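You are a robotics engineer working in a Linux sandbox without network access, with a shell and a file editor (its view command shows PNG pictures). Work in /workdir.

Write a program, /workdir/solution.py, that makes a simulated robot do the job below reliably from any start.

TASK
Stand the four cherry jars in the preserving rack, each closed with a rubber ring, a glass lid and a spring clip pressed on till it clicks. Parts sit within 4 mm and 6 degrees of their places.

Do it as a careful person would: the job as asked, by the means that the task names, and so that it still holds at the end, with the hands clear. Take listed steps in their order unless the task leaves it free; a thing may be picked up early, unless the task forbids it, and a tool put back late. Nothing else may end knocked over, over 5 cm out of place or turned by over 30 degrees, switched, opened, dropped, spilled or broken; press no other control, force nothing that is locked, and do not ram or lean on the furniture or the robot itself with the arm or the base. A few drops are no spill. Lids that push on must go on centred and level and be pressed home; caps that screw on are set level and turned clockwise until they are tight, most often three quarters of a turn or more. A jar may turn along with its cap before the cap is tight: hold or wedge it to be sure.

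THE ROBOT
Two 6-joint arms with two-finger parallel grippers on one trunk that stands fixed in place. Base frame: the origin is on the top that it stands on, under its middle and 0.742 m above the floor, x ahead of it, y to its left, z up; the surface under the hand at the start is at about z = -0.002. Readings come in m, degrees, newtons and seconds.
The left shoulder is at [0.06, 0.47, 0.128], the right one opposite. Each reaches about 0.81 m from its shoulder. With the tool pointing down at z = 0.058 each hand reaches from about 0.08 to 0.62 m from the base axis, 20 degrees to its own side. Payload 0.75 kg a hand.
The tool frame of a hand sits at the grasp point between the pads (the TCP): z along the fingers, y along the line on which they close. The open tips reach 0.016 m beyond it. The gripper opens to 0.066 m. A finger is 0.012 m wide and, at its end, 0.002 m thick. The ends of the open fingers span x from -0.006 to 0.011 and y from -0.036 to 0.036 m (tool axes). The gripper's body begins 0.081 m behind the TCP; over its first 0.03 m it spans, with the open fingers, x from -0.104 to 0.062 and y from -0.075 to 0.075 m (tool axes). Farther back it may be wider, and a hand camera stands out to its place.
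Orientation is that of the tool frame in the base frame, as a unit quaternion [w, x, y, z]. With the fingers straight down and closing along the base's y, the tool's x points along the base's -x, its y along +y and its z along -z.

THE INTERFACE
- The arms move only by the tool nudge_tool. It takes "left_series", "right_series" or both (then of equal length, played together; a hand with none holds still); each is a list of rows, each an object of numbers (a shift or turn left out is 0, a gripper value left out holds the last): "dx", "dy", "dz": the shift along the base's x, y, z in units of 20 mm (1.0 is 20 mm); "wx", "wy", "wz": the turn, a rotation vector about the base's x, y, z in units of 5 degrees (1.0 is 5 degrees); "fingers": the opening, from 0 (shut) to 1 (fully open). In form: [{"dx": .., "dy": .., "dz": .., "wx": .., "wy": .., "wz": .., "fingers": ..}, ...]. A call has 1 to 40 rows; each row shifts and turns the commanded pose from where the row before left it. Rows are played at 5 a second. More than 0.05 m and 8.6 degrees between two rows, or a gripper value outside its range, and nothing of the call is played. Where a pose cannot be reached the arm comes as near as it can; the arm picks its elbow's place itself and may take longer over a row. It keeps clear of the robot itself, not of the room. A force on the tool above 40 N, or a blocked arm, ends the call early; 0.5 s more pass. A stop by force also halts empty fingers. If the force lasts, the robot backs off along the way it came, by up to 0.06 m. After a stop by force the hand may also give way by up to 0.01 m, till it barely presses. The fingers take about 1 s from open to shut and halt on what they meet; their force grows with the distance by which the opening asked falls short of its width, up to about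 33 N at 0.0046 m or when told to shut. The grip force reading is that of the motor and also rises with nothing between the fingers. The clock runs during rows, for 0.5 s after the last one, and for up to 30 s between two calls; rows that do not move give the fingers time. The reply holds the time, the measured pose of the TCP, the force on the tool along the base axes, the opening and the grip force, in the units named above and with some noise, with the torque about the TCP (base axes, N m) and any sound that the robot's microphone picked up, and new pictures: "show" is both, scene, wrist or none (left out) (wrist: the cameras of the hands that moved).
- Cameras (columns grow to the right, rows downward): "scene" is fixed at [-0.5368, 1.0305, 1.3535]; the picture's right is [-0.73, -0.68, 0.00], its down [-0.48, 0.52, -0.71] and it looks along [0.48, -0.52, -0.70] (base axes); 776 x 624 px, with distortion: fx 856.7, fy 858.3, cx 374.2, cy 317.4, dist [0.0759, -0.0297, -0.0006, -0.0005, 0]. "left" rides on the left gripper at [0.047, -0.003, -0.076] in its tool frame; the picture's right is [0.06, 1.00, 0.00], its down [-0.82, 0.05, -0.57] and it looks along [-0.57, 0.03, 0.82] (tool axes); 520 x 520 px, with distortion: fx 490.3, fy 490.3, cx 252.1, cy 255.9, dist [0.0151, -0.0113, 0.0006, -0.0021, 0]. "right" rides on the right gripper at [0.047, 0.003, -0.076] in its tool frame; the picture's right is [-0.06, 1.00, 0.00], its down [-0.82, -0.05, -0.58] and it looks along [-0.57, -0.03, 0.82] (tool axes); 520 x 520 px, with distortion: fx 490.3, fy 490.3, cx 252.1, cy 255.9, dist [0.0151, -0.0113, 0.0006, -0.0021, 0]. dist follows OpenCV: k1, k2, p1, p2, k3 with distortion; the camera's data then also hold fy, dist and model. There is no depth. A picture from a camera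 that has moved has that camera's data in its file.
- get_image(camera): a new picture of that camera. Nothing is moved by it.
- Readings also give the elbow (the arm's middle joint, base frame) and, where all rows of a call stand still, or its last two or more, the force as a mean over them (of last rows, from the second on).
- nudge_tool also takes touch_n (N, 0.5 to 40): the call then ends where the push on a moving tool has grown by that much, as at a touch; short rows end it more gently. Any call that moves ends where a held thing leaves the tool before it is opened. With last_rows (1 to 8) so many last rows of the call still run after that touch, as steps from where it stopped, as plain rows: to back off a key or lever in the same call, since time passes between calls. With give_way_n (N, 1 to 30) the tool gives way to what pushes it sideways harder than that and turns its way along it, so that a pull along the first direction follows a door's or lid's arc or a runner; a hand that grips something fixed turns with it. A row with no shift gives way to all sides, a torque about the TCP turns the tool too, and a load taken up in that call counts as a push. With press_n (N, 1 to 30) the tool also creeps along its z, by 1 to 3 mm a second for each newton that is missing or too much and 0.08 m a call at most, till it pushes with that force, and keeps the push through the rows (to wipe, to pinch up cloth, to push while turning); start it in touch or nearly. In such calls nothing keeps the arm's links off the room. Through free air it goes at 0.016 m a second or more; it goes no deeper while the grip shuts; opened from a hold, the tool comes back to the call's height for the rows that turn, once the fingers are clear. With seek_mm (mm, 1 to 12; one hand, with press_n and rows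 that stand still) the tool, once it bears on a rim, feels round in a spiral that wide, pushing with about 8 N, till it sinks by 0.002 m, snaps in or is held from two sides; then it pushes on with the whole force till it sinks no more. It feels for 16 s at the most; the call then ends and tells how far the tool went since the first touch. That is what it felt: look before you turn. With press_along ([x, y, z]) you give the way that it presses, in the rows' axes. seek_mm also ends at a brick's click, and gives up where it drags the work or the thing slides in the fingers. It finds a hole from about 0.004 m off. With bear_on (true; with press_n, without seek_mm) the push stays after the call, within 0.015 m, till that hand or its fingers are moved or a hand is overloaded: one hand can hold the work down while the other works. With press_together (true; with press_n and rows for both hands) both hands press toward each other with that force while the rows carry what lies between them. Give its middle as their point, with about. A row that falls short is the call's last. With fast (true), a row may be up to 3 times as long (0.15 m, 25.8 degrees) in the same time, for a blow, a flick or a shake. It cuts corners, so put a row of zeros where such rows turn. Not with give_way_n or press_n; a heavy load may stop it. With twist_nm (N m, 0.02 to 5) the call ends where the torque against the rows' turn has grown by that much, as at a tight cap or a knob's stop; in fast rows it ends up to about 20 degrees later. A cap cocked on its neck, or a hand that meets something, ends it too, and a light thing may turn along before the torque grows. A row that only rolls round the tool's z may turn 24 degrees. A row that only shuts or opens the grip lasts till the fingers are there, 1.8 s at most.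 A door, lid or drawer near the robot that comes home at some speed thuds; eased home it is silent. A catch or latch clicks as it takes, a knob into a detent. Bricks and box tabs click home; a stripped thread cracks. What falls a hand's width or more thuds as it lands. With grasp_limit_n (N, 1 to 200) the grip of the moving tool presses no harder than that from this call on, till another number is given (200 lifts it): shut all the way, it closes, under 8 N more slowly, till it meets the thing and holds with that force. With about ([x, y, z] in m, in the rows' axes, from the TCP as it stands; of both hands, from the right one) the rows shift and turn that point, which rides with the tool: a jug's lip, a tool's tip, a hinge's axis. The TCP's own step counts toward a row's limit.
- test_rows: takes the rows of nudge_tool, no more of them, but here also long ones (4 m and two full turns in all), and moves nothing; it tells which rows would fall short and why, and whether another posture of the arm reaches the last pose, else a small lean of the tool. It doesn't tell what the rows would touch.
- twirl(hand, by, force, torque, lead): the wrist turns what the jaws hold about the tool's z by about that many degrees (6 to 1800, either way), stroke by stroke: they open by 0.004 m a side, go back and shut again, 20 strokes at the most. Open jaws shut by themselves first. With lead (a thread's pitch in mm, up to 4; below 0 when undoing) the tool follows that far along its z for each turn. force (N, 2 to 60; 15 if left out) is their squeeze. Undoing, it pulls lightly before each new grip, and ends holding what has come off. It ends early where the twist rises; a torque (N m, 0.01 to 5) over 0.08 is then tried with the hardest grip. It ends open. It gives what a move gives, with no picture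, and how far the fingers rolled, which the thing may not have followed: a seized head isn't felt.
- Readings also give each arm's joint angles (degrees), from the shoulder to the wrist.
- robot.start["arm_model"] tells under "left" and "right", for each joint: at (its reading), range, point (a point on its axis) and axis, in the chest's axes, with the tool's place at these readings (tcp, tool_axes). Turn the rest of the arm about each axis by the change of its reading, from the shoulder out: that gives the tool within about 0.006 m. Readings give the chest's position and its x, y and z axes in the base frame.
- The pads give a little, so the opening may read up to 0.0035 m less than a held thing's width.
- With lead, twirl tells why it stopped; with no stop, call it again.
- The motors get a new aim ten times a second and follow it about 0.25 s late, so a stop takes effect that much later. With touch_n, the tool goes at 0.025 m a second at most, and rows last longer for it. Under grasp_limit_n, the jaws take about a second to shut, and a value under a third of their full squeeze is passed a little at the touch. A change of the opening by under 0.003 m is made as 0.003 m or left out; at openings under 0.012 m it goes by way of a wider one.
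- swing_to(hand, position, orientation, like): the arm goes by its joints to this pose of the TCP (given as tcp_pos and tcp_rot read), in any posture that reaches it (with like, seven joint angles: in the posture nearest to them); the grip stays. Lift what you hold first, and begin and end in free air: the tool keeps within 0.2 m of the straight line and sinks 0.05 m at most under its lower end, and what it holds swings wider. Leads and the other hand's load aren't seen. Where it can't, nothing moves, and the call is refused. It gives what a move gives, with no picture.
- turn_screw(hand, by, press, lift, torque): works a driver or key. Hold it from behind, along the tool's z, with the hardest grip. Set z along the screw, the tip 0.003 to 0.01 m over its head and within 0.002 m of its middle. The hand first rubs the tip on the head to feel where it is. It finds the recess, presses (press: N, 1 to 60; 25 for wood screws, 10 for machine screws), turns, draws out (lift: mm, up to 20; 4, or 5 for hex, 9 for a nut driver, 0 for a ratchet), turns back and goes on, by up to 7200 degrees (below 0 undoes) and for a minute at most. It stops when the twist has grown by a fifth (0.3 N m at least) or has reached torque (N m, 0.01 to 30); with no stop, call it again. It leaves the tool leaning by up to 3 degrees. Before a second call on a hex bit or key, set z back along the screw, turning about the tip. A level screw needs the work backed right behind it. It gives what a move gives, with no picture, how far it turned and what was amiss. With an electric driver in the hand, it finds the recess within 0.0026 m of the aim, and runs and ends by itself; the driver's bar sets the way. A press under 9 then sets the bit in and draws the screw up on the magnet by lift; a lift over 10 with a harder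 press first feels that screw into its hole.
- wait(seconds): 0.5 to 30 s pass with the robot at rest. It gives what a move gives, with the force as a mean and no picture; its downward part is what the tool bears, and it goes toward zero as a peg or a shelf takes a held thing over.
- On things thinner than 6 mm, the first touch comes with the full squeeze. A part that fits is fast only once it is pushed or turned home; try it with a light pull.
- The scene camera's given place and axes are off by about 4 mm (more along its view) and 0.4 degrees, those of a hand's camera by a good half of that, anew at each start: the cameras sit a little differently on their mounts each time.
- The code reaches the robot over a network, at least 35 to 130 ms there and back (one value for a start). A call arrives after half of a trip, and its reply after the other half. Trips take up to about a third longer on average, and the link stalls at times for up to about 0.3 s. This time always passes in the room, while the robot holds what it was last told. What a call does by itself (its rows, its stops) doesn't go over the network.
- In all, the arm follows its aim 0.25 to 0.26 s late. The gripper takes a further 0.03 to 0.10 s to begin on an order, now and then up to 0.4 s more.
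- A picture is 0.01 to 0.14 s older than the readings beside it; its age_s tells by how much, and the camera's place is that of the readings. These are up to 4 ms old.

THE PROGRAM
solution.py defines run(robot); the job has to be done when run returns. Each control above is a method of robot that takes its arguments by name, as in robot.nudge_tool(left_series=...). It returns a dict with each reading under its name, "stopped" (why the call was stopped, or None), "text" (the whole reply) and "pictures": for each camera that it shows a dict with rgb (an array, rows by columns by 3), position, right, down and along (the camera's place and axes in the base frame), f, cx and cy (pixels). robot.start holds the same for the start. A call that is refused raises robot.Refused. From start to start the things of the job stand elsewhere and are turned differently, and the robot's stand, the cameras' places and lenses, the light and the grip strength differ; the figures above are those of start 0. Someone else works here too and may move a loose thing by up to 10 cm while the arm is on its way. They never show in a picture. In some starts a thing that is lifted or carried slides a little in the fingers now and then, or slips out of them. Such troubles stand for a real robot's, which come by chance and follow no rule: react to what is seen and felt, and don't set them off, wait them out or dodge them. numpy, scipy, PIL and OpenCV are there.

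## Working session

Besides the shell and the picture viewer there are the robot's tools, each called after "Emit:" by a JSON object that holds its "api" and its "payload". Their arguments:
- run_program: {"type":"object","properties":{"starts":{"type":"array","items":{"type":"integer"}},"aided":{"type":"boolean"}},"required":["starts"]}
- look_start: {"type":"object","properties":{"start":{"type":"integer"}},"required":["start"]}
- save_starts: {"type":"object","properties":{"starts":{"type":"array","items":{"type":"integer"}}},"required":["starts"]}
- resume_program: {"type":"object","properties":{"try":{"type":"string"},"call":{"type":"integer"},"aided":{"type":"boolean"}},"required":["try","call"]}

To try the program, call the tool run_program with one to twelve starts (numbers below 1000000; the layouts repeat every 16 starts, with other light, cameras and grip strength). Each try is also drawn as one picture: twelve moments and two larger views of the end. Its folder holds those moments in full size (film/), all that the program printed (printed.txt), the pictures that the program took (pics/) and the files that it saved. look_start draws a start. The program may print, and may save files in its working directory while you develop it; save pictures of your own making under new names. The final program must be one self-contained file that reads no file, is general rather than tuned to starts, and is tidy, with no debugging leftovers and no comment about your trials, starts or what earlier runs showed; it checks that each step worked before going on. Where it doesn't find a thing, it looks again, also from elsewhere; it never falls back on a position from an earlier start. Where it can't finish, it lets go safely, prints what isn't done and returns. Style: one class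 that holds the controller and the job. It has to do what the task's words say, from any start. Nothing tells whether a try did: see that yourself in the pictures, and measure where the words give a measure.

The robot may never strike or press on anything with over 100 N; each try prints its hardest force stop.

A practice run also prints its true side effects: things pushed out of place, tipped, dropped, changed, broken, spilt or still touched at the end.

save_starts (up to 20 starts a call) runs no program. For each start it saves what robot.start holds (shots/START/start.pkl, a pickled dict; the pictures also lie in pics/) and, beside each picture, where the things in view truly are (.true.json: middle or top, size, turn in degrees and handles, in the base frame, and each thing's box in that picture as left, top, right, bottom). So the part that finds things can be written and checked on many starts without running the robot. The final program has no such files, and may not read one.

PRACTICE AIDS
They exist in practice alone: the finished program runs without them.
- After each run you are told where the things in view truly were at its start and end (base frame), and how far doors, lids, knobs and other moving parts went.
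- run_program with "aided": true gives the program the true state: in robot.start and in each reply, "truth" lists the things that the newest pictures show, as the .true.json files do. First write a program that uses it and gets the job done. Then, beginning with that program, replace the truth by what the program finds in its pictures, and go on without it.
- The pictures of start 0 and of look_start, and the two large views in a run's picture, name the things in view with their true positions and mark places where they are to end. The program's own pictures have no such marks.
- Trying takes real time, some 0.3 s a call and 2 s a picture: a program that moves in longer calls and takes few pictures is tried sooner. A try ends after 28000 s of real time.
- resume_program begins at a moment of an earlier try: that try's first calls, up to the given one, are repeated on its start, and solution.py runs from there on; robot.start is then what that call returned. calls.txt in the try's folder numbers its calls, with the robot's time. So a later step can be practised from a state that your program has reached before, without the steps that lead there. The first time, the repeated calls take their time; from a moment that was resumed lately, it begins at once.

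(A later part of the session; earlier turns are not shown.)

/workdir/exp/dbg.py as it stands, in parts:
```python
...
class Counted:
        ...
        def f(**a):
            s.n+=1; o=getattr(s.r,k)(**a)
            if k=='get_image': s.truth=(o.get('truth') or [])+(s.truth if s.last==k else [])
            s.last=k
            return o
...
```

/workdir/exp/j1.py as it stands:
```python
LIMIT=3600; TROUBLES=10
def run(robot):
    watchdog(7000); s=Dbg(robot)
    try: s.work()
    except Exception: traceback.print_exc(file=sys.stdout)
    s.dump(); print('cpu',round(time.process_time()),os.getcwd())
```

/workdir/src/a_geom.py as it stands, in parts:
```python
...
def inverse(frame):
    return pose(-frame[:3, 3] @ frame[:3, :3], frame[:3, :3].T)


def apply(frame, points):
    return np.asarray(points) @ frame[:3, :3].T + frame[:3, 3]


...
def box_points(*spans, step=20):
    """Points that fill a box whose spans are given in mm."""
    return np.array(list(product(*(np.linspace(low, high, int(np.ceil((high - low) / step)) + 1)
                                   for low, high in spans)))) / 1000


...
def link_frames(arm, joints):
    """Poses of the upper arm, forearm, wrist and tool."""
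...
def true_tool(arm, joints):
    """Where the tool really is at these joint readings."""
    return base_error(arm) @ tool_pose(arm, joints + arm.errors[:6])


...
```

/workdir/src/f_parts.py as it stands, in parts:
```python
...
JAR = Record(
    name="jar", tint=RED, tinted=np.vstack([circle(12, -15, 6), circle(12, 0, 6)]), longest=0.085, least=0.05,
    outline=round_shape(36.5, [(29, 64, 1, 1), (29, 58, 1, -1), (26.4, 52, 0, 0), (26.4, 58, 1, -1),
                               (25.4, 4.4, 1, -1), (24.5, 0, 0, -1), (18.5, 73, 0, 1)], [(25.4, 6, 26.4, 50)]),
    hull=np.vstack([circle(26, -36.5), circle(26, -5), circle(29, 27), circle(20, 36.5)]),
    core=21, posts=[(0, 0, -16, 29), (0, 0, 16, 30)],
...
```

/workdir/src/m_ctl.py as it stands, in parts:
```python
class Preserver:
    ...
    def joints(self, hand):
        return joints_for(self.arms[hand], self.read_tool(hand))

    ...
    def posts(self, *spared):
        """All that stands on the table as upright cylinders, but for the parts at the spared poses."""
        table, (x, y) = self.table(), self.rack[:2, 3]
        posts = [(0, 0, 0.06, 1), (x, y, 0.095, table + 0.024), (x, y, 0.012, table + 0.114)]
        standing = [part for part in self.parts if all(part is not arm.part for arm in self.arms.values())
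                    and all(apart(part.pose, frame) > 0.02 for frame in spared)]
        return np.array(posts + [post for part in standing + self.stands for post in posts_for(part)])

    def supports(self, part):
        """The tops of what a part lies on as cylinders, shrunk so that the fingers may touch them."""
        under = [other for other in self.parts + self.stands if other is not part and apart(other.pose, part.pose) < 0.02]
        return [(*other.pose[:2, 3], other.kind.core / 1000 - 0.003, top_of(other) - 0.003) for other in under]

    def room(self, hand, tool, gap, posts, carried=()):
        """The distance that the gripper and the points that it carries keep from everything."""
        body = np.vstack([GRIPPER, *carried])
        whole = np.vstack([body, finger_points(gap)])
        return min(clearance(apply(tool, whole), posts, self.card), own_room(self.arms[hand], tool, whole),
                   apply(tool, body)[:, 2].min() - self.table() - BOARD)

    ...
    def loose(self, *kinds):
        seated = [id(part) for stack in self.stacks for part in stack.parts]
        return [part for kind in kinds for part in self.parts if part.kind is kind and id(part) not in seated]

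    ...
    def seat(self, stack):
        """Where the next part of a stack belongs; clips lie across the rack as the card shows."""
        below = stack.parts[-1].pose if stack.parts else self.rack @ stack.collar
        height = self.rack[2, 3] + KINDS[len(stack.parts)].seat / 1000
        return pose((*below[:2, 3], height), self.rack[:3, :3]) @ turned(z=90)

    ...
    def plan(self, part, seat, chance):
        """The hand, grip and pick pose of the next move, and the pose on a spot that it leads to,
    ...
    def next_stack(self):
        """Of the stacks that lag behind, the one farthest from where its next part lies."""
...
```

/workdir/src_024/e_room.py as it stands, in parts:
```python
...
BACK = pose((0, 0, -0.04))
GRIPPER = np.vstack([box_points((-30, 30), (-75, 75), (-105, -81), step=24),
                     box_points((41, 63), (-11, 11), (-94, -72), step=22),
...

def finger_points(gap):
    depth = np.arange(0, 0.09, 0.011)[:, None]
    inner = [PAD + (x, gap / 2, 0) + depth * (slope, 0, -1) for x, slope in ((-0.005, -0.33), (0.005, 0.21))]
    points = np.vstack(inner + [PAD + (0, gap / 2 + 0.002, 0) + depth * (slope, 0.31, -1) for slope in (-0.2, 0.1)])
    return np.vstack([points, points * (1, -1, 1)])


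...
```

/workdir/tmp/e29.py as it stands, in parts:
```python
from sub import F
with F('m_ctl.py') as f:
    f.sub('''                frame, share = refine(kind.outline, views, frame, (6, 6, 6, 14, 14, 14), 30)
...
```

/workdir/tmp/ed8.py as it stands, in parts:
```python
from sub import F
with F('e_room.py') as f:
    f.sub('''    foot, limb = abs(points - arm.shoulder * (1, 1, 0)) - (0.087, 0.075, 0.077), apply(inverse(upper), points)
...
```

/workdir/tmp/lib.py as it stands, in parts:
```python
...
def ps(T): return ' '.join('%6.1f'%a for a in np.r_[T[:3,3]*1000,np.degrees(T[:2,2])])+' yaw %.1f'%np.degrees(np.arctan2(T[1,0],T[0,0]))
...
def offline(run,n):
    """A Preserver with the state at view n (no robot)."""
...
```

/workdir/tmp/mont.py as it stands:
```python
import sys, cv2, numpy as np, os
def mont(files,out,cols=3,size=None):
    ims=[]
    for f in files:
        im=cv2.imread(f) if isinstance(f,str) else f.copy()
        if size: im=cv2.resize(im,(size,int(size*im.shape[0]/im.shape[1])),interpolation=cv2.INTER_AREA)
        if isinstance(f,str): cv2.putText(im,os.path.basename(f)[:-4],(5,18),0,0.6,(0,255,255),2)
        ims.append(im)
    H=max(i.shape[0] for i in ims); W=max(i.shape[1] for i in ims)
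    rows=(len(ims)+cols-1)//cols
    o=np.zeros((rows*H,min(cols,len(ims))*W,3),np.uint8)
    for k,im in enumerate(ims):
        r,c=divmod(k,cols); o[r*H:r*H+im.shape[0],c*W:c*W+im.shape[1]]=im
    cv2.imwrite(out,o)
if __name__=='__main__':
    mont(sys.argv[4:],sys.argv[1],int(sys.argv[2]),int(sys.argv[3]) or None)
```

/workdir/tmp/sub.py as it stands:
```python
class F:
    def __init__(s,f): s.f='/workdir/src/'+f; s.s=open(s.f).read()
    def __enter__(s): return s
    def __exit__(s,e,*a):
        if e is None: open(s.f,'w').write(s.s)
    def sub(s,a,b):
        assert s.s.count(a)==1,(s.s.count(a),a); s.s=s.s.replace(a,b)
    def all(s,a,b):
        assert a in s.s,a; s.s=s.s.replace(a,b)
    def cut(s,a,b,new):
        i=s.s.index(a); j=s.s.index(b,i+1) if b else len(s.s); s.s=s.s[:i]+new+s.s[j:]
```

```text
    around = np.vstack([posts, *self.supports(part)])
                                ~~~~~~~~~~~~~^^^^^^
  File "solution.py", line 863, in supports
    return [(*other.pose[:2, 3], other.kind.core / 1000 - 0.003, top_of(other) - 0.003) for other in under]
                                 ^^^^^^^^^^^^^^^
AttributeError: 'types.SimpleNamespace' object has no attribute 'core'
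cpu 87 /workdir/runs/025_start39

start 40: the program ran to its end; ended at 462 s after 206 calls; force stops 0; side effects: none; picture: runs/025_start40/film.png
truly, at the start (base frame, m): preserving rack middle [0.296, 0.042, 0.05], turned -103.0 degrees; cherry jar middle [0.441, 0.249, 0.038], turned -90.0 degrees; rubber ring middle [0.214, -0.142, 0.018], turned -88.0 degrees; glass lid middle [0.467, -0.305, 0.005], turned -111.0 degrees; cherry jar middle [0.45, 0.358, 0.038], turned -163.0 degrees; rubber ring middle [0.216, -0.24, 0.018], turned -89.0 degrees; glass lid middle [0.364, -0.23, 0.007], turned -43.0 degrees; cherry jar middle [0.418, 0.457, 0.038], turned 15.0 degrees; rubber ring middle [0.217, -0.338, 0.018], turned -89.0 degrees; glass lid middle [0.404, -0.138, 0.007], turned -89.0 degrees; cherry jar middle [0.324, 0.284, 0.038], turned 52.0 degrees; rubber ring middle [0.309, -0.14, 0.018], turned -89.0 degrees; glass lid middle [0.274, -0.331, 0.007], turned -25.0 degrees; spring clip middle [0.225, 0.489, 0.008], turned -60.0 degrees; spring clip middle [0.153, 0.26, 0.0], turned 110.0 degrees; spring clip middle [0.314, 0.457, 0.008], turned -177.0 degrees
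truly, at the end (base frame, m): preserving rack middle [0.296, 0.042, 0.05], turned -103.0 degrees; cherry jar middle [0.245, 0.011, 0.038], turned 61.0 degrees; rubber ring middle [0.214, -0.142, 0.018], turned -88.0 degrees; glass lid middle [0.467, -0.305, 0.005], turned -111.0 degrees; cherry jar middle [0.347, 0.073, 0.038], turned 169.0 degrees; rubber ring middle [0.216, -0.24, 0.018], turned -89.0 degrees; glass lid middle [0.364, -0.23, 0.007], turned -43.0 degrees; cherry jar middle [0.264, 0.093, 0.038], turned -29.0 degrees; rubber ring middle [0.217, -0.338, 0.018], turned -89.0 degrees; glass lid middle [0.404, -0.138, 0.007], turned -89.0 degrees; cherry jar middle [0.327, -0.009, 0.038], turned 144.0 degrees; rubber ring middle [0.309, -0.14, 0.018], turned -89.0 degrees; glass lid middle [0.274, -0.331, 0.007], turned -25.0 degrees; spring clip middle [0.153, 0.26, 0.0], turned 110.0 degrees; spring clip middle [0.314, 0.457, 0.008], turned -177.0 degrees; preserving fittings board middle [0.31, -0.238, 0.007], turned -89.0 degrees
Traceback (most recent call last):
  File "solution.py", line 1529, in run
    try: s.work()
         ~~~~~~^^
  File "solution.py", line 1454, in work
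    if not self.attempt(self.advance, stack):
           ~~~~~~~~~~~~^^^^^^^^^^^^^^^^^^^^^
  File "solution.py", line 1524, in attempt
    ok=super().attempt(step,*a); s.troubles+=not ok; s.fresh=not ok; return ok
  File "solution.py", line 1440, in attempt
    step(*arguments)
    ~~~~^^^^^^^^^^^^
  File "solution.py", line 1416, in advance
    hand, grip, part.pose, spot = self.plan(part, self.seat(stack), stack.failures)
                                  ~~~~~~~~~^^^^^^^^^^^^^^^^^^^^^^^^^^^^^^^^^^^^^^^^
  File "solution.py", line 1189, in plan
    around = np.vstack([posts, *self.supports(part)])
                                ~~~~~~~~~~~~~^^^^^^
  File "solution.py", line 863, in supports
    return [(*other.pose[:2, 3], other.kind.core / 1000 - 0.003, top_of(other) - 0.003) for other in under]
                                 ^^^^^^^^^^^^^^^
AttributeError: 'types.SimpleNamespace' object has no attribute 'core'
cpu 53 /workdir/runs/025_start40

start 43: the program ran to its end; ended at 441 s after 218 calls; force stops 0; side effects: none; picture: runs/025_start43/film.png
truly, at the start (base frame, m): preserving rack middle [0.391, -0.007, 0.053], turned -99.0 degrees; cherry jar middle [0.499, 0.148, 0.04], turned 85.0 degrees; rubber ring middle [0.255, -0.161, 0.021], turned -97.0 degrees; glass lid middle [0.24, -0.424, 0.007], turned 50.0 degrees; cherry jar middle [0.459, 0.291, 0.04], turned 43.0 degrees; rubber ring middle [0.244, -0.258, 0.021], turned -97.0 degrees; glass lid middle [0.34, -0.326, 0.01], turned -134.0 degrees; cherry jar middle [0.515, 0.415, 0.04], turned 15.0 degrees; rubber ring middle [0.232, -0.355, 0.021], turned -97.0 degrees; glass lid middle [0.444, -0.183, 0.01], turned -97.0 degrees; cherry jar middle [0.393, 0.189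, 0.04], turned -97.0 degrees; rubber ring middle [0.35, -0.172, 0.021], turned -97.0 degrees; glass lid middle [0.328, -0.226, 0.01], turned 140.0 degrees; spring clip middle [0.261, 0.42, 0.007], turned -57.0 degrees; spring clip middle [0.312, 0.241, 0.011], turned -83.0 degrees; spring clip middle [0.242, 0.235, 0.009], turned 41.0 degrees
truly, at the end (base frame, m): preserving rack middle [0.391, -0.007, 0.053], turned -99.0 degrees; cherry jar middle [0.426, -0.057, 0.04], turned 166.0 degrees; rubber ring middle [0.255, -0.161, 0.021], turned -97.0 degrees; glass lid middle [0.24, -0.424, 0.007], turned 50.0 degrees; cherry jar middle [0.44, 0.029, 0.04], turned 79.0 degrees; rubber ring middle [0.244, -0.258, 0.021], turned -97.0 degrees; glass lid middle [0.34, -0.326, 0.01], turned -134.0 degrees; cherry jar middle [0.355, 0.042, 0.04], turned -54.0 degrees; rubber ring middle [0.232, -0.355, 0.021], turned -97.0 degrees; glass lid middle [0.444, -0.183, 0.01], turned -97.0 degrees; cherry jar middle [0.343, -0.043, 0.04], turned 44.0 degrees; rubber ring middle [0.35, -0.172, 0.021], turned -97.0 degrees; glass lid middle [0.328, -0.226, 0.01], turned 140.0 degrees; spring clip middle [0.261, 0.42, 0.007], turned -57.0 degrees; spring clip middle [0.312, 0.241, 0.011], turned -83.0 degrees; spring clip middle [0.242, 0.235, 0.009], turned 41.0 degrees
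Traceback (most recent call last):
  File "solution.py", line 1529, in run
    try: s.work()
         ~~~~~~^^
  File "solution.py", line 1454, in work
    if not self.attempt(self.advance, stack):
           ~~~~~~~~~~~~^^^^^^^^^^^^^^^^^^^^^
  File "solution.py", line 1524, in attempt
    ok=super().attempt(step,*a); s.troubles+=not ok; s.fresh=not ok; return ok
  File "solution.py", line 1440, in attempt
    step(*arguments)
    ~~~~^^^^^^^^^^^^
  File "solution.py", line 1416, in advance
    hand, grip, part.pose, spot = self.plan(part, self.seat(stack), stack.failures)
                                  ~~~~~~~~~^^^^^^^^^^^^^^^^^^^^^^^^^^^^^^^^^^^^^^^^
  File "solution.py", line 1189, in plan
    around = np.vstack([posts, *self.supports(part)])
                                ~~~~~~~~~~~~~^^^^^^
  File "solution.py", line 863, in supports
    return [(*other.pose[:2, 3], other.kind.core / 1000 - 0.003, top_of(other) - 0.003) for other in under]
                                 ^^^^^^^^^^^^^^^
AttributeError: 'types.SimpleNamespace' object has no attribute 'core'
cpu 51 /workdir/runs/025_start43

start 45: the program ran to its end; ended at 596 s after 301 calls; force stops 0; side effects: none; picture: runs/025_start45/film.png
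truly, at the start (base frame, m): preserving rack middle [0.345, -0.051, 0.055], turned -82.0 degrees; cherry jar middle [0.442, 0.146, 0.042], turned -84.0 degrees; rubber ring middle [0.286, -0.226, 0.023], turned -84.0 degrees; glass lid middle [0.51, -0.469, 0.008], turned -167.0 degrees; cherry jar middle [0.324, 0.363, 0.042], turned -11.0 degrees; rubber ring middle [0.296, -0.323, 0.023], turned -84.0 degrees; glass lid middle [0.427, -0.318, 0.012], turned -160.0 degrees; cherry jar middle [0.469, 0.295, 0.042], turned -83.0 degrees; rubber ring middle [0.307, -0.421, 0.023], turned -84.0 degrees; glass lid middle [0.475, -0.206, 0.012], turned -84.0 degrees; cherry jar middle [0.336, 0.153, 0.042], turned 4.0 degrees; rubber ring middle [0.381, -0.216, 0.023], turned -84.0 degrees; glass lid middle [0.421, -0.493, 0.004], turned 63.0 degrees; spring clip middle [0.164, 0.36, 0.01], turned -25.0 degrees; spring clip middle [0.179, 0.124, 0.01], turned 138.0 degrees; spring clip middle [0.186, 0.232, 0.009], turned -105.0 degrees
truly, at the end (base frame, m): preserving rack middle [0.348, -0.054, 0.055], turned -82.0 degrees; cherry jar middle [0.396, -0.091, 0.042], turned 16.0 degrees; rubber ring middle [0.286, -0.226, 0.023], turned -84.0 degrees; glass lid middle [0.51, -0.469, 0.008], turned -167.0 degrees; cherry jar middle [0.385, -0.006, 0.042], turned -19.0 degrees; rubber ring middle [0.296, -0.323, 0.023], turned -84.0 degrees; glass lid middle [0.427, -0.318, 0.012], turned -160.0 degrees; cherry jar middle [0.312, -0.102, 0.042], turned -1.0 degrees; rubber ring middle [0.307, -0.421, 0.023], turned -84.0 degrees; glass lid middle [0.475, -0.206, 0.012], turned -84.0 degrees; cherry jar middle [0.3, -0.017, 0.042], turned -48.0 degrees; rubber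 ring middle [0.381, -0.216, 0.023], turned -84.0 degrees; glass lid middle [0.421, -0.493, 0.004], turned 63.0 degrees; spring clip middle [0.164, 0.36, 0.01], turned -25.0 degrees; spring clip middle [0.179, 0.124, 0.01], turned 138.0 degrees; spring clip middle [0.186, 0.232, 0.009], turned -105.0 degrees
294 s: the jar does not go into its place
Traceback (most recent call last):
  File "solution.py", line 1529, in run
    try: s.work()
         ~~~~~~^^
  File "solution.py", line 1454, in work
    if not self.attempt(self.advance, stack):
           ~~~~~~~~~~~~^^^^^^^^^^^^^^^^^^^^^
  File "solution.py", line 1524, in attempt
    ok=super().attempt(step,*a); s.troubles+=not ok; s.fresh=not ok; return ok
  File "solution.py", line 1440, in attempt
    step(*arguments)
    ~~~~^^^^^^^^^^^^
  File "solution.py", line 1416, in advance
    hand, grip, part.pose, spot = self.plan(part, self.seat(stack), stack.failures)
                                  ~~~~~~~~~^^^^^^^^^^^^^^^^^^^^^^^^^^^^^^^^^^^^^^^^
  File "solution.py", line 1189, in plan
    around = np.vstack([posts, *self.supports(part)])
                                ~~~~~~~~~~~~~^^^^^^
  File "solution.py", line 863, in supports
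    return [(*other.pose[:2, 3], other.kind.core / 1000 - 0.003, top_of(other) - 0.003) for other in under]
                                 ^^^^^^^^^^^^^^^
AttributeError: 'types.SimpleNamespace' object has no attribute 'core'
cpu 62 /workdir/runs/025_start45

start 47: the program ran to its end; ended at 434 s after 203 calls; force stops 0; side effects: none; picture: runs/025_start47/film.png
truly, at the start (base frame, m): preserving rack middle [0.327, 0.052, 0.05], turned -91.0 degrees; cherry jar middle [0.433, 0.235, 0.038], turned 81.0 degrees; rubber ring middle [0.213, -0.118, 0.018], turned -90.0 degrees; glass lid middle [0.426, -0.299, 0.007], turned -63.0 degrees; cherry jar middle [0.363, 0.417, 0.038], turned 101.0 degrees; rubber ring middle [0.213, -0.216, 0.018], turned -90.0 degrees; glass lid middle [0.343, -0.326, 0.007], turned -84.0 degrees; cherry jar middle [0.469, 0.388, 0.038], turned -46.0 degrees; rubber ring middle [0.214, -0.314, 0.018], turned -90.0 degrees; glass lid middle [0.403, -0.117, 0.007], turned -90.0 degrees; cherry jar middle [0.332, 0.21, 0.038], turned 176.0 degrees; rubber ring middle [0.308, -0.118, 0.018], turned -90.0 degrees; glass lid middle [0.284, -0.19, 0.007], turned -115.0 degrees; spring clip middle [0.211, 0.509, 0.0], turned 7.0 degrees; spring clip middle [0.149, 0.186, 0.0], turned 89.0 degrees; spring clip middle [0.243, 0.194, 0.004], turned -24.0 degrees
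truly, at the end (base frame, m): preserving rack middle [0.327, 0.052, 0.05], turned -91.0 degrees; cherry jar middle [0.284, 0.01, 0.038], turned 127.0 degrees; rubber ring middle [0.213, -0.118, 0.018], turned -90.0 degrees; glass lid middle [0.426, -0.299, 0.007], turned -63.0 degrees; cherry jar middle [0.285, 0.096, 0.038], turned 177.0 degrees; rubber ring middle [0.213, -0.216, 0.018], turned -90.0 degrees; glass lid middle [0.343, -0.326, 0.007], turned -84.0 degrees; cherry jar middle [0.371, 0.095, 0.038], turned -62.0 degrees; rubber ring middle [0.214, -0.314, 0.018], turned -90.0 degrees; glass lid middle [0.403, -0.117, 0.007], turned -90.0 degrees; cherry jar middle [0.371, 0.008, 0.038], turned -48.0 degrees; rubber ring middle [0.308, -0.118, 0.018], turned -90.0 degrees; glass lid middle [0.284, -0.19, 0.007], turned -115.0 degrees; spring clip middle [0.149, 0.186, 0.0], turned 89.0 degrees; spring clip middle [0.243, 0.194, 0.004], turned -24.0 degrees; spring clip middle [0.371, 0.507, 0.005], turned -36.0 degrees
Traceback (most recent call last):
  File "solution.py", line 1529, in run
    try: s.work()
         ~~~~~~^^
  File "solution.py", line 1454, in work
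    if not self.attempt(self.advance, stack):
           ~~~~~~~~~~~~^^^^^^^^^^^^^^^^^^^^^
  File "solution.py", line 1524, in attempt
    ok=super().attempt(step,*a); s.troubles+=not ok; s.fresh=not ok; return ok
  File "solution.py", line 1440, in attempt
    step(*arguments)
    ~~~~^^^^^^^^^^^^
  File "solution.py", line 1416, in advance
    hand, grip, part.pose, spot = self.plan(part, self.seat(stack), stack.failures)
                                  ~~~~~~~~~^^^^^^^^^^^^^^^^^^^^^^^^^^^^^^^^^^^^^^^^
  File "solution.py", line 1189, in plan
    around = np.vstack([posts, *self.supports(part)])
                                ~~~~~~~~~~~~~^^^^^^
  File "solution.py", line 863, in supports
    return [(*other.pose[:2, 3], other.kind.core / 1000 - 0.003, top_of(other) - 0.003) for other in under]
                                 ^^^^^^^^^^^^^^^
AttributeError: 'types.SimpleNamespace' object has no attribute 'core'
cpu 52 /workdir/runs/025_start47

start 41: the program ran to its end; ended at 469 s after 219 calls; force stops 0; side effects: none; picture: runs/025_start41/film.png
truly, at the start (base frame, m): preserving rack middle [0.335, 0.08, 0.047], turned -91.0 degrees; cherry jar middle [0.445, 0.229, 0.035], turned 9.0 degrees; rubber ring middle [0.247, -0.1, 0.015], turned -91.0 degrees; glass lid middle [0.441, -0.376, -0.004], turned -50.0 degrees; cherry jar middle [0.421, 0.362, 0.035], turned 3.0 degrees; rubber ring middle [0.246, -0.198, 0.015], turned -91.0 degrees; glass lid middle [0.353, -0.211, 0.004], turned -110.0 degrees; cherry jar middle [0.406, 0.564, 0.017], turned -13.0 degrees; rubber ring middle [0.244, -0.296, 0.015], turned -91.0 degrees; glass lid middle [0.404, -0.109, 0.004], turned -43.0 degrees; cherry jar middle [0.329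, 0.26, 0.035], turned -97.0 degrees; rubber ring middle [0.342, -0.102, 0.015], turned -91.0 degrees; glass lid middle [0.328, -0.362, 0.001], turned -177.0 degrees; spring clip middle [0.232, 0.468, 0.005], turned 146.0 degrees; spring clip middle [0.232, 0.349, 0.005], turned 74.0 degrees; spring clip middle [0.147, 0.247, -0.003], turned -134.0 degrees
truly, at the end (base frame, m): preserving rack middle [0.335, 0.08, 0.047], turned -91.0 degrees; cherry jar middle [0.292, 0.039, 0.035], turned 156.0 degrees; rubber ring middle [0.247, -0.1, 0.015], turned -91.0 degrees; glass lid middle [0.441, -0.376, -0.004], turned -50.0 degrees; cherry jar middle [0.378, 0.123, 0.035], turned 17.0 degrees; rubber ring middle [0.246, -0.198, 0.015], turned -91.0 degrees; glass lid middle [0.353, -0.211, 0.004], turned -110.0 degrees; cherry jar middle [0.293, 0.125, 0.035], turned 176.0 degrees; rubber ring middle [0.244, -0.296, 0.015], turned -91.0 degrees; glass lid middle [0.404, -0.109, 0.004], turned -43.0 degrees; cherry jar middle [0.377, 0.037, 0.035], turned -23.0 degrees; rubber ring middle [0.342, -0.102, 0.015], turned -91.0 degrees; glass lid middle [0.328, -0.362, 0.001], turned -177.0 degrees; spring clip middle [0.232, 0.468, 0.005], turned 146.0 degrees; spring clip middle [0.232, 0.349, 0.005], turned 74.0 degrees; spring clip middle [0.147, 0.247, -0.003], turned -134.0 degrees
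Traceback (most recent call last):
  File "solution.py", line 1529, in run
    try: s.work()
         ~~~~~~^^
  File "solution.py", line 1454, in work
    if not self.attempt(self.advance, stack):
           ~~~~~~~~~~~~^^^^^^^^^^^^^^^^^^^^^
  File "solution.py", line 1524, in attempt
    ok=super().attempt(step,*a); s.troubles+=not ok; s.fresh=not ok; return ok
  File "solution.py", line 1440, in attempt
    step(*arguments)
    ~~~~^^^^^^^^^^^^
  File "solution.py", line 1416, in advance
    hand, grip, part.pose, spot = self.plan(part, self.seat(stack), stack.failures)
                                  ~~~~~~~~~^^^^^^^^^^^^^^^^^^^^^^^^^^^^^^^^^^^^^^^^
  File "solution.py", line 1189, in plan
    around = np.vstack([posts, *self.supports(part)])
                                ~~~~~~~~~~~~~^^^^^^
  File "solution.py", line 863, in supports
    return [(*other.pose[:2, 3], other.kind.core / 1000 - 0.003, top_of(other) - 0.003) for other in under]
                                 ^^^^^^^^^^^^^^^
AttributeError: 'types.SimpleNamespace' object has no attribute 'core'
cpu 52 /workdir/runs/025_start41
```

```bash
cd /workdir/tmp && python3 - <<'EOF'
from sub import F
with F('m_ctl.py') as f: f.sub('for other in self.parts + self.stands if other is not part','for other in self.parts if other is not part')
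EOF
cd .. ; W=150 ./lg 025_start32 200 297 "pre \|creep take"; echo; W=150 ./lg 025_start35 200 282 "pre \|creep take\|held" | head -12; for s in 33 37 39; do grep -B2 TROUBLE runs/025_start$s/log.txt | grep locate| cut -c1-150; grep "survey jar" runs/025_start$s/log.txt | cut -c1-170; done
```

```text
 222 c95 v45 locate jar sc0.17 (340.2 138.8 44.5 t0.6 y-0) TRUE d[2.2 2.8 -0.5] t0 y140
 222 c95 v45 plan jar left 3 cost=[0.7 4.7 0] goals=1 (441.1 -70.2 45.0 t0.0 y104) 
 236 c101 v46 fingers take 51.6 33.1 [0 0.1 0.1]
 260 c110 v48 held jar s0.32 step=[-0.1 0 0.8 -0.5 0.2 -0.3] before=0.28 step0=[0 -0.1 0.3] (439.9 -69.7 71.5 t0.4 y149) TRUE d[3.9 3.3 0.5] t0 y-175
 262 c111 v48 creep put_on 1 [-0.8 0.1 -0.2] F [1.4 -0.7 -0.7]
 265 c114 v48 creep put_on 3 [0.8 -1.0 3.8] F [-0.4 -2.1 12.5]
 269 c118 v50 held jar s0.32 step=[0.3 0.1 -0.4 -0.5 0.2 -0.3] before=0.29 step0=[0.2 -0.1 -0.3] (440.2 -69.8 74.6 t0.9 y149) TRUE d[3.2 4.2 -0.4] t1 
 272 c120 v50 creep put_on 2 [0 -0.2 0.7] F [-4.4 5.6 -1.7]
 276 c123 v50 creep put_on 3 [0.8 -0.7 3.9] F [-2.1 0.2 11.6]
 280 c127 v52 held jar s0.32 step=[0 0.2 0.2 -0.4 0.2 -0.2] before=0.31 step0=[0 0 0.1] (440.7 -69.5 74.6 t0.6 y150) TRUE d[3.7 3.5 -0.4] t1 y-175
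 283 c129 v52 creep put_on 2 [0.3 0.1 -0.2] F [-2.9 6.3 -2.5]
 286 c131 v52 creep put_on 2 [1.7 -0.6 3.8] F [-1.7 2.5 12.1]
 290 c135 v54 held jar s0.31 step=[0 0.3 0 -0.2 0.3 -0.1] before=0.30 step0=[0 0.2 -0.1] (439.2 -71.0 74.7 t0.7 y149) TRUE d[3.2 4.0 -0.3] t1 y-175
 292 c136 v54 creep put_on 1 [-0.9 -0.2 -0.5] F [0.6 -0.5 0]
 293 c137 v54 creep put_on 1 [1.3 0.2 3.8] F [-0.9 0.3 10.4]
 295 c138 v54 TROUBLE the jar does not go into its place 

 215 c95 v45 locate jar sc0.13 (452.0 121.2 42.9 t0.7 y0) TRUE d[2.0 5.2 -1.1] t0 y172
 215 c95 v45 plan jar left 3 cost=[1.0 4.7 0] goals=1 (436.0 -85.2 43.6 t0.0 y91) 
 232 c103 v46 fingers take 51.8 32.7 [-0.5 1.1 -0.6]
 246 c111 v48 creep put_on 1 [0 0 0.7] F [0.4 -1.0 0]
 249 c114 v48 creep put_on 3 [1.1 -1.3 5.6] F [5.3 -7.1 13.2]
 258 c121 v50 creep put_on 3 [0.3 0 1.4] F [-3.1 4.9 -2.6]
 261 c124 v50 creep put_on 3 [0.8 -1.3 5.7] F [1.5 -2.4 13.9]
 268 c129 v52 creep put_on 1 [0.4 0 -0.7] F [4.2 -6.5 -1.4]
 270 c131 v52 creep put_on 2 [1.5 -1.6 6.1] F [1.6 -4.8 13.0]
 276 c136 v54 creep put_on 1 [-0.3 -0.4 -0.3] F [4.8 -7.0 -1.9]
 279 c138 v54 creep put_on 2 [1.5 -2.2 6.2] F [0.4 -3.2 13.6]
 280 c139 v54 TROUBLE the jar does not go into its place 
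 334 c153 v59 locate jar score=0.03 frame=(347.0 253.1 40.3 t0.6 y0) TRUE d[19.0 -63.9 -0.7] t0 y176
 173 c87 v41 survey jar 0.31@347,253,41/0 0.24@385,151,41/1 0.23@347,385,40/0 0.16@469,148,40/1 
 428 c203 v83 survey jar 0.22@348,384,39/0 0.19@330,312,40/1 0.06@383,368,28/85 
 416 c181 v66 locate jar score=0.00 frame=(406.4 327.1 27.4 t100.0 y4) TRUE d[-4.6 41.1 -10.6] t0 y-171
 196 c87 v41 survey jar 0.33@374,362,37/0 0.27@498,257,37/0 0.18@351,165,36/1 0.11@433,164,37/0 
 516 c231 v90 survey jar 0.25@407,290,38/1 
 291 c123 v52 locate jar score=0.00 frame=(392.4 237.1 29.1 t73.9 y-166) TRUE d[5.4 -36.9 -6.9] t0 y14
 190 c87 v41 survey jar 0.31@438,405,36/1 0.28@312,195,36/1 0.26@348,418,35/1 0.19@425,197,36/1 
 384 c173 v76 survey jar 0.24@349,418,35/1 0.21@439,405,34/0 0.19@384,276,36/0 0.06@387,408,23/85 
```

```bash
cd /workdir && ls runs/025_start32/film runs/025_start35/film runs/025_start45/film | tr '\n' ' '; W=150 ./lg 025_start45 200 296 "pre \|creep take\|held" | head -5; cat tmp/f4.py; cd tmp; python3 - <<'EOF'
from lib import *
for run,n,c in (('025_start32',48,114),('025_start35',48,114)):
    s,m=offline(run,n); P=[p for p in pickle.load(open(f'../runs/{run}/plays.pkl','rb')) if p.call==c][0]; a=s.arms['left']; T=true_tool(a,P.joints)
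    print(P.joints.round(1),P.wanted.round(1),P.command.round(1)); print('tool',ps(T)); print('knob in tool',apply(inverse(T),apply(s.rack,(0,0,0.106)))*1000)
    for p in s.parts:
        if p.kind is JAR: print('jar top',apply(inverse(T),apply(p.pose,(0,0,.036)))*1000)
    print([ (f[:3,3]*1000).round() for f in link_frames(a,P.joints)], ps(s.card))
EOF
```

```text
runs/025_start32/film: 00_0s.png 01_28s.png 02_53s.png 03_84s.png 04_119s.png 05_150s.png 06_181s.png 07_263s.png 08_331s.png 09_409s.png 10_488s.png 11_607s.png  runs/025_start35/film: 00_0s.png 01_33s.png 02_58s.png 03_87s.png 04_115s.png 05_136s.png 06_204s.png 07_244s.png 08_306s.png 09_384s.png 10_456s.png 11_565s.png  runs/025_start45/film: 00_0s.png 01_27s.png 02_58s.png 03_82s.png 04_114s.png 05_148s.png 06_208s.png 07_258s.png 08_332s.png 09_391s.png 10_492s.png 11_596s.png  220 c95 v45 locate jar sc0.18 (338.0 151.2 42.5 t0.5 y-0) TRUE d[2.0 -1.8 0.5] t0 y4
 220 c95 v45 plan jar left 3 cost=[0.7 4.7 0] goals=1 (393.1 -89.9 42.7 t0.0 y97) 
 232 c100 v46 fingers take 52.3 32.4 [-0.5 -0.4 -1.3]
 260 c114 v48 creep put_on 5 [0.7 0.3 -2.6] F [3.5 -4.8 -2.1]
 262 c115 v48 creep put_on 1 [1.5 -1.3 4.7] F [-2.5 1.0 9.2]
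from lib import *
run,v,a,b=sys.argv[1],*map(int,sys.argv[2:])
s,m=offline(run,v); posts=s.posts()
for p in pickle.load(open(f'../runs/{run}/plays.pkl','rb')):
    if a<=p.call<=b and 'travel' in p.tag:
        A=s.arms[p.hand]; T0,T1=true_tool(A,p.before),true_tool(A,p.wanted)
        s.tool=lambda h:T0; s.gap=lambda h:OPEN; A.synced=True; s.follow=lambda h,path:setattr(s,'path',path); s.travel(p.hand,T1)
        print(p.call,p.hand,p.tag[14:],(T0[:3,3]*1000).round(),(T1[:3,3]*1000).round(),len(s.path),'room',[round(s.room(p.hand,true_tool(A,q),OPEN,posts)*1000) for q in s.path],p.force)
[-58.7  48.5  51.2  13.9  53.5 141.1] [-58.6  48.8  51.2  13.5  53.8 141.3] [-58.4  48.4  51.2  13.4  53.4 141.4]
tool  433.5  -66.4   59.5   25.0  -14.8 yaw -30.5
knob in tool [-17.2525  -0.4869 -73.9455]
jar top [-156.8634 -247.9617 -116.4797]
jar top [-148.9793 -129.3497 -111.9826]
jar top [ -89.078  -206.2514  -76.6258]
jar top [-230.8617 -424.9883 -155.4044]
[array([ 60., 470., 128.]), array([197., 244., 282.]), array([351.,  -8., 232.]), array([431., -66.,  58.])]  503.1   -5.8    0.5    0.0    0.0 yaw 12.0
[-58.9  49.9  48.8   9.2  51.1 159.8] [-58.9  50.3  48.8   9.   51.4 159.8] [-59.   50.   48.9   8.9  51.7 159.6]
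tool  430.6  -80.3   58.2   21.2  -20.4 yaw -43.9
knob in tool [-17.7669  -0.1339 -74.5591]
jar top [-287.3694 -308.0782 -196.6774]
jar top [-178.6912 -102.4243 -131.0028]
jar top [-163.1209 -274.3738 -122.3612]
jar top [ -96.0892 -159.5914  -81.5538]
[array([ 60., 470., 128.]), array([199., 241., 276.]), array([352., -13., 231.]), array([425., -87.,  60.])]  546.3  -21.5   -0.9    0.0    0.0 yaw 6.0
```

```bash
cd /workdir/tmp && python3 - <<'EOF'
from lib import *
im=cv2.imread('../runs/025_start32/film/07_263s.png'); print(im.shape)
h,w=im.shape[:2]
cv2.imwrite('m.png',im)
EOF
```

```text
(400, 640, 3)
```

View /workdir/tmp/m.png

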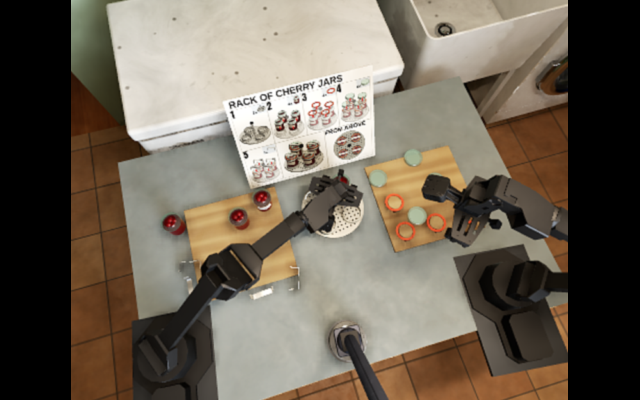

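```bash
cd /workdir/tmp && python3 - <<'EOF'
from sub import F
with F('e_room.py') as f:
    f.cut('GRIPPER = ','def finger_points','''GRIPPER = np.vstack([box_points((-30, 30), (-75, 75), (-81, -81), step=10),
                     box_points((-30, 30), (-75, 75), (-105, -105), step=30),
                     box_points((41, 63), (-11, 11), (-94, -72), step=11),
                     box_points((-116, -50), (-23, 23), (-92, -92), step=12),
                     box_points((-116, -50), (-23, 23), (-138, -115), step=23),
                     box_points((-38, 22), (-30, 30), (-230, -120), step=30)])


''')
with F('m_ctl.py') as f: f.sub('(x, y, 0.012, table + 0.114)','(x, y, 0.014, table + 0.115)')
from lib import *
for run,n,c in (('025_start32',48,114),('025_start35',48,114),('025_start45',48,115)):
    s,m=offline(run,n); P=[p for p in pickle.load(open(f'../runs/{run}/plays.pkl','rb')) if p.call==c][0]; a=s.arms['left']; T=true_tool(a,P.joints)
    print(s.room('left',T,0.052,s.posts(T)))
    s,m=offline(run,44); k=s.next_stack(); p=min(s.loose(JAR),key=lambda p:p.rank); s.wood[:]=-1; s.wood[0]=1; t=time.time(); s.plan(p,s.seat(k),0); print(time.time()-t)
EOF
cd ..; ./build.sh exp/j1.py
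```

```text
0.0012477410684256004
plan jar left 18 {'cost': array([3.66, 3.94, 0.  ]), 'goals': np.int64(1), 'frame': ' 441.1  -70.2   45.0   -0.0   -0.0 yaw 104.5'}
1.0351064205169678
0.0006377906834964184
plan jar left 18 {'cost': array([3.87, 4.1 , 0.  ]), 'goals': np.int64(1), 'frame': ' 436.0  -85.2   43.6   -0.0    0.0 yaw 91.2'}
1.0291099548339844
-0.00035886243928509934
plan jar left 4 {'cost': array([0.3 , 6.89, 0.  ]), 'goals': np.int64(1), 'frame': ' 393.1  -89.9   42.7   -0.0    0.0 yaw 97.1'}
0.9805257320404053
```

Emit:
{"api": "run_program", "payload": {"starts": [32,35,45], "aided": true}}

```text
start 32: the program ran to its end; ended at 1637 s after 822 calls; force stops 0; side effects: none; picture: runs/026_start32/film.png
truly, at the start (base frame, m): preserving rack middle [0.386, -0.043, 0.057], turned -76.0 degrees; cherry jar middle [0.437, 0.167, 0.045], turned -85.0 degrees; rubber ring middle [0.266, -0.24, 0.025], turned -85.0 degrees; glass lid middle [0.501, -0.334, 0.014], turned -49.0 degrees; cherry jar middle [0.391, 0.243, 0.045], turned 75.0 degrees; rubber ring middle [0.274, -0.337, 0.025], turned -85.0 degrees; glass lid middle [0.308, -0.29, 0.014], turned -178.0 degrees; cherry jar middle [0.415, 0.437, 0.037], turned 118.0 degrees; rubber ring middle [0.283, -0.435, 0.025], turned -85.0 degrees; glass lid middle [0.452, -0.204, 0.014], turned -37.0 degrees; cherry jar middle [0.338, 0.136, 0.045], turned 140.0 degrees; rubber ring middle [0.36, -0.231, 0.025], turned -85.0 degrees; glass lid middle [0.407, -0.379, 0.014], turned 107.0 degrees; spring clip middle [0.221, 0.412, 0.014], turned -173.0 degrees; spring clip middle [0.192, 0.113, 0.013], turned -13.0 degrees; spring clip middle [0.169, 0.211, 0.014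], turned -81.0 degrees
truly, at the end (base frame, m): preserving rack middle [0.386, -0.043, 0.057], turned -76.0 degrees; cherry jar middle [0.354, -0.095, 0.045], turned -158.0 degrees; rubber ring middle [0.438, -0.074, 0.073], turned -94.0 degrees; glass lid middle [0.335, -0.01, 0.081], turned -35.0 degrees; cherry jar middle [0.415, 0.009, 0.045], turned 120.0 degrees; rubber ring middle [0.335, -0.01, 0.073], turned 28.0 degrees; glass lid middle [0.438, -0.074, 0.081], turned 91.0 degrees; cherry jar middle [0.335, -0.011, 0.045], turned 72.0 degrees; rubber ring middle [0.354, -0.094, 0.073], turned 175.0 degrees; glass lid middle [0.415, 0.01, 0.081], turned -23.0 degrees; cherry jar middle [0.439, -0.074, 0.045], turned -100.0 degrees; rubber ring middle [0.415, 0.009, 0.073], turned 117.0 degrees; glass lid middle [0.354, -0.094, 0.081], turned 1.0 degrees; spring clip middle [0.335, -0.011, 0.077], turned -79.0 degrees; spring clip middle [0.439, -0.074, 0.077], turned 104.0 degrees; spring clip middle [0.354, -0.095, 0.077], turned 105.0 degrees
Jar 1: closed
Jar 2: closed
Jar 3: closed
Jar 4: closed
cpu 203 /workdir/runs/026_start32

start 35: the program ran to its end; ended at 1730 s after 858 calls; force stops 0; side effects: none; picture: runs/026_start35/film.png
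truly, at the start (base frame, m): preserving rack middle [0.389, -0.048, 0.056], turned -89.0 degrees; cherry jar middle [0.45, 0.116, 0.044], turned 172.0 degrees; rubber ring middle [0.292, -0.24, 0.024], turned -81.0 degrees; glass lid middle [0.557, -0.458, 0.01], turned -85.0 degrees; cherry jar middle [0.474, 0.253, 0.044], turned -48.0 degrees; rubber ring middle [0.307, -0.337, 0.024], turned -81.0 degrees; glass lid middle [0.527, -0.308, 0.013], turned 37.0 degrees; cherry jar middle [0.395, 0.379, 0.044], turned 144.0 degrees; rubber ring middle [0.323, -0.433, 0.024], turned -81.0 degrees; glass lid middle [0.447, -0.209, 0.013], turned -54.0 degrees; cherry jar middle [0.341, 0.143, 0.044], turned 51.0 degrees; rubber ring middle [0.386, -0.225, 0.024], turned -81.0 degrees; glass lid middle [0.437, -0.361, 0.013], turned -53.0 degrees; spring clip middle [0.184, 0.344, 0.012], turned 28.0 degrees; spring clip middle [0.174, 0.249, 0.01], turned -159.0 degrees; spring clip middle [0.158, 0.053, 0.006], turned 156.0 degrees
truly, at the end (base frame, m): preserving rack middle [0.389, -0.048, 0.056], turned -90.0 degrees; cherry jar middle [0.431, -0.091, 0.044], turned -172.0 degrees; rubber ring middle [0.346, -0.005, 0.072], turned -158.0 degrees; glass lid middle [0.345, -0.092, 0.08], turned -129.0 degrees; cherry jar middle [0.432, -0.005, 0.044], turned 58.0 degrees; rubber ring middle [0.431, -0.091, 0.072], turned -150.0 degrees; glass lid middle [0.346, -0.005, 0.08], turned -133.0 degrees; cherry jar middle [0.346, -0.005, 0.044], turned 40.0 degrees; rubber ring middle [0.345, -0.092, 0.072], turned -22.0 degrees; glass lid middle [0.432, -0.006, 0.08], turned 171.0 degrees; cherry jar middle [0.345, -0.092, 0.044], turned -158.0 degrees; rubber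 ring middle [0.432, -0.006, 0.072], turned 53.0 degrees; glass lid middle [0.432, -0.091, 0.08], turned 152.0 degrees; spring clip middle [0.346, -0.005, 0.076], turned 89.0 degrees; spring clip middle [0.432, -0.005, 0.076], turned 88.0 degrees; spring clip middle [0.431, -0.091, 0.076], turned 91.0 degrees
806 s: the lid has been moved
Jar 1: closed
Jar 2: closed
Jar 3: closed
Jar 4: closed
cpu 213 /workdir/runs/026_start35

start 45: the program ran to its end; ended at 1819 s after 918 calls; force stops 0; side effects: none; picture: runs/026_start45/film.png
truly, at the start (base frame, m): preserving rack middle [0.345, -0.051, 0.055], turned -82.0 degrees; cherry jar middle [0.442, 0.146, 0.042], turned -84.0 degrees; rubber ring middle [0.286, -0.226, 0.023], turned -84.0 degrees; glass lid middle [0.51, -0.469, 0.008], turned -167.0 degrees; cherry jar middle [0.324, 0.363, 0.042], turned -11.0 degrees; rubber ring middle [0.296, -0.323, 0.023], turned -84.0 degrees; glass lid middle [0.427, -0.318, 0.012], turned -160.0 degrees; cherry jar middle [0.469, 0.295, 0.042], turned -83.0 degrees; rubber ring middle [0.307, -0.421, 0.023], turned -84.0 degrees; glass lid middle [0.475, -0.206, 0.012], turned -84.0 degrees; cherry jar middle [0.336, 0.153, 0.042], turned 4.0 degrees; rubber ring middle [0.381, -0.216, 0.023], turned -84.0 degrees; glass lid middle [0.421, -0.493, 0.004], turned 63.0 degrees; spring clip middle [0.164, 0.36, 0.01], turned -25.0 degrees; spring clip middle [0.179, 0.124, 0.01], turned 138.0 degrees; spring clip middle [0.186, 0.232, 0.009], turned -105.0 degrees
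truly, at the end (base frame, m): preserving rack middle [0.345, -0.052, 0.055], turned -82.0 degrees; cherry jar middle [0.309, -0.099, 0.042], turned -31.0 degrees; rubber ring middle [0.298, -0.016, 0.071], turned 53.0 degrees; glass lid middle [0.394, -0.09, 0.078], turned 95.0 degrees; cherry jar middle [0.298, -0.016, 0.042], turned 55.0 degrees; rubber ring middle [0.394, -0.09, 0.071], turned -123.0 degrees; glass lid middle [0.297, -0.016, 0.078], turned -108.0 degrees; cherry jar middle [0.382, -0.004, 0.042], turned -31.0 degrees; rubber ring middle [0.309, -0.098, 0.071], turned -43.0 degrees; glass lid middle [0.383, -0.004, 0.078], turned -78.0 degrees; cherry jar middle [0.394, -0.09, 0.042], turned 100.0 degrees; rubber ring middle [0.382, -0.004, 0.071], turned 117.0 degrees; glass lid middle [0.308, -0.099, 0.078], turned -50.0 degrees; spring clip middle [0.298, -0.016, 0.075], turned -83.0 degrees; spring clip middle [0.394, -0.09, 0.075], turned -83.0 degrees; spring clip middle [0.382, -0.004, 0.075], turned 99.0 degrees
714 s: the lid has been moved
Jar 1: closed
Jar 2: closed
Jar 3: closed
Jar 4: closed
cpu 222 /workdir/runs/026_start45
```

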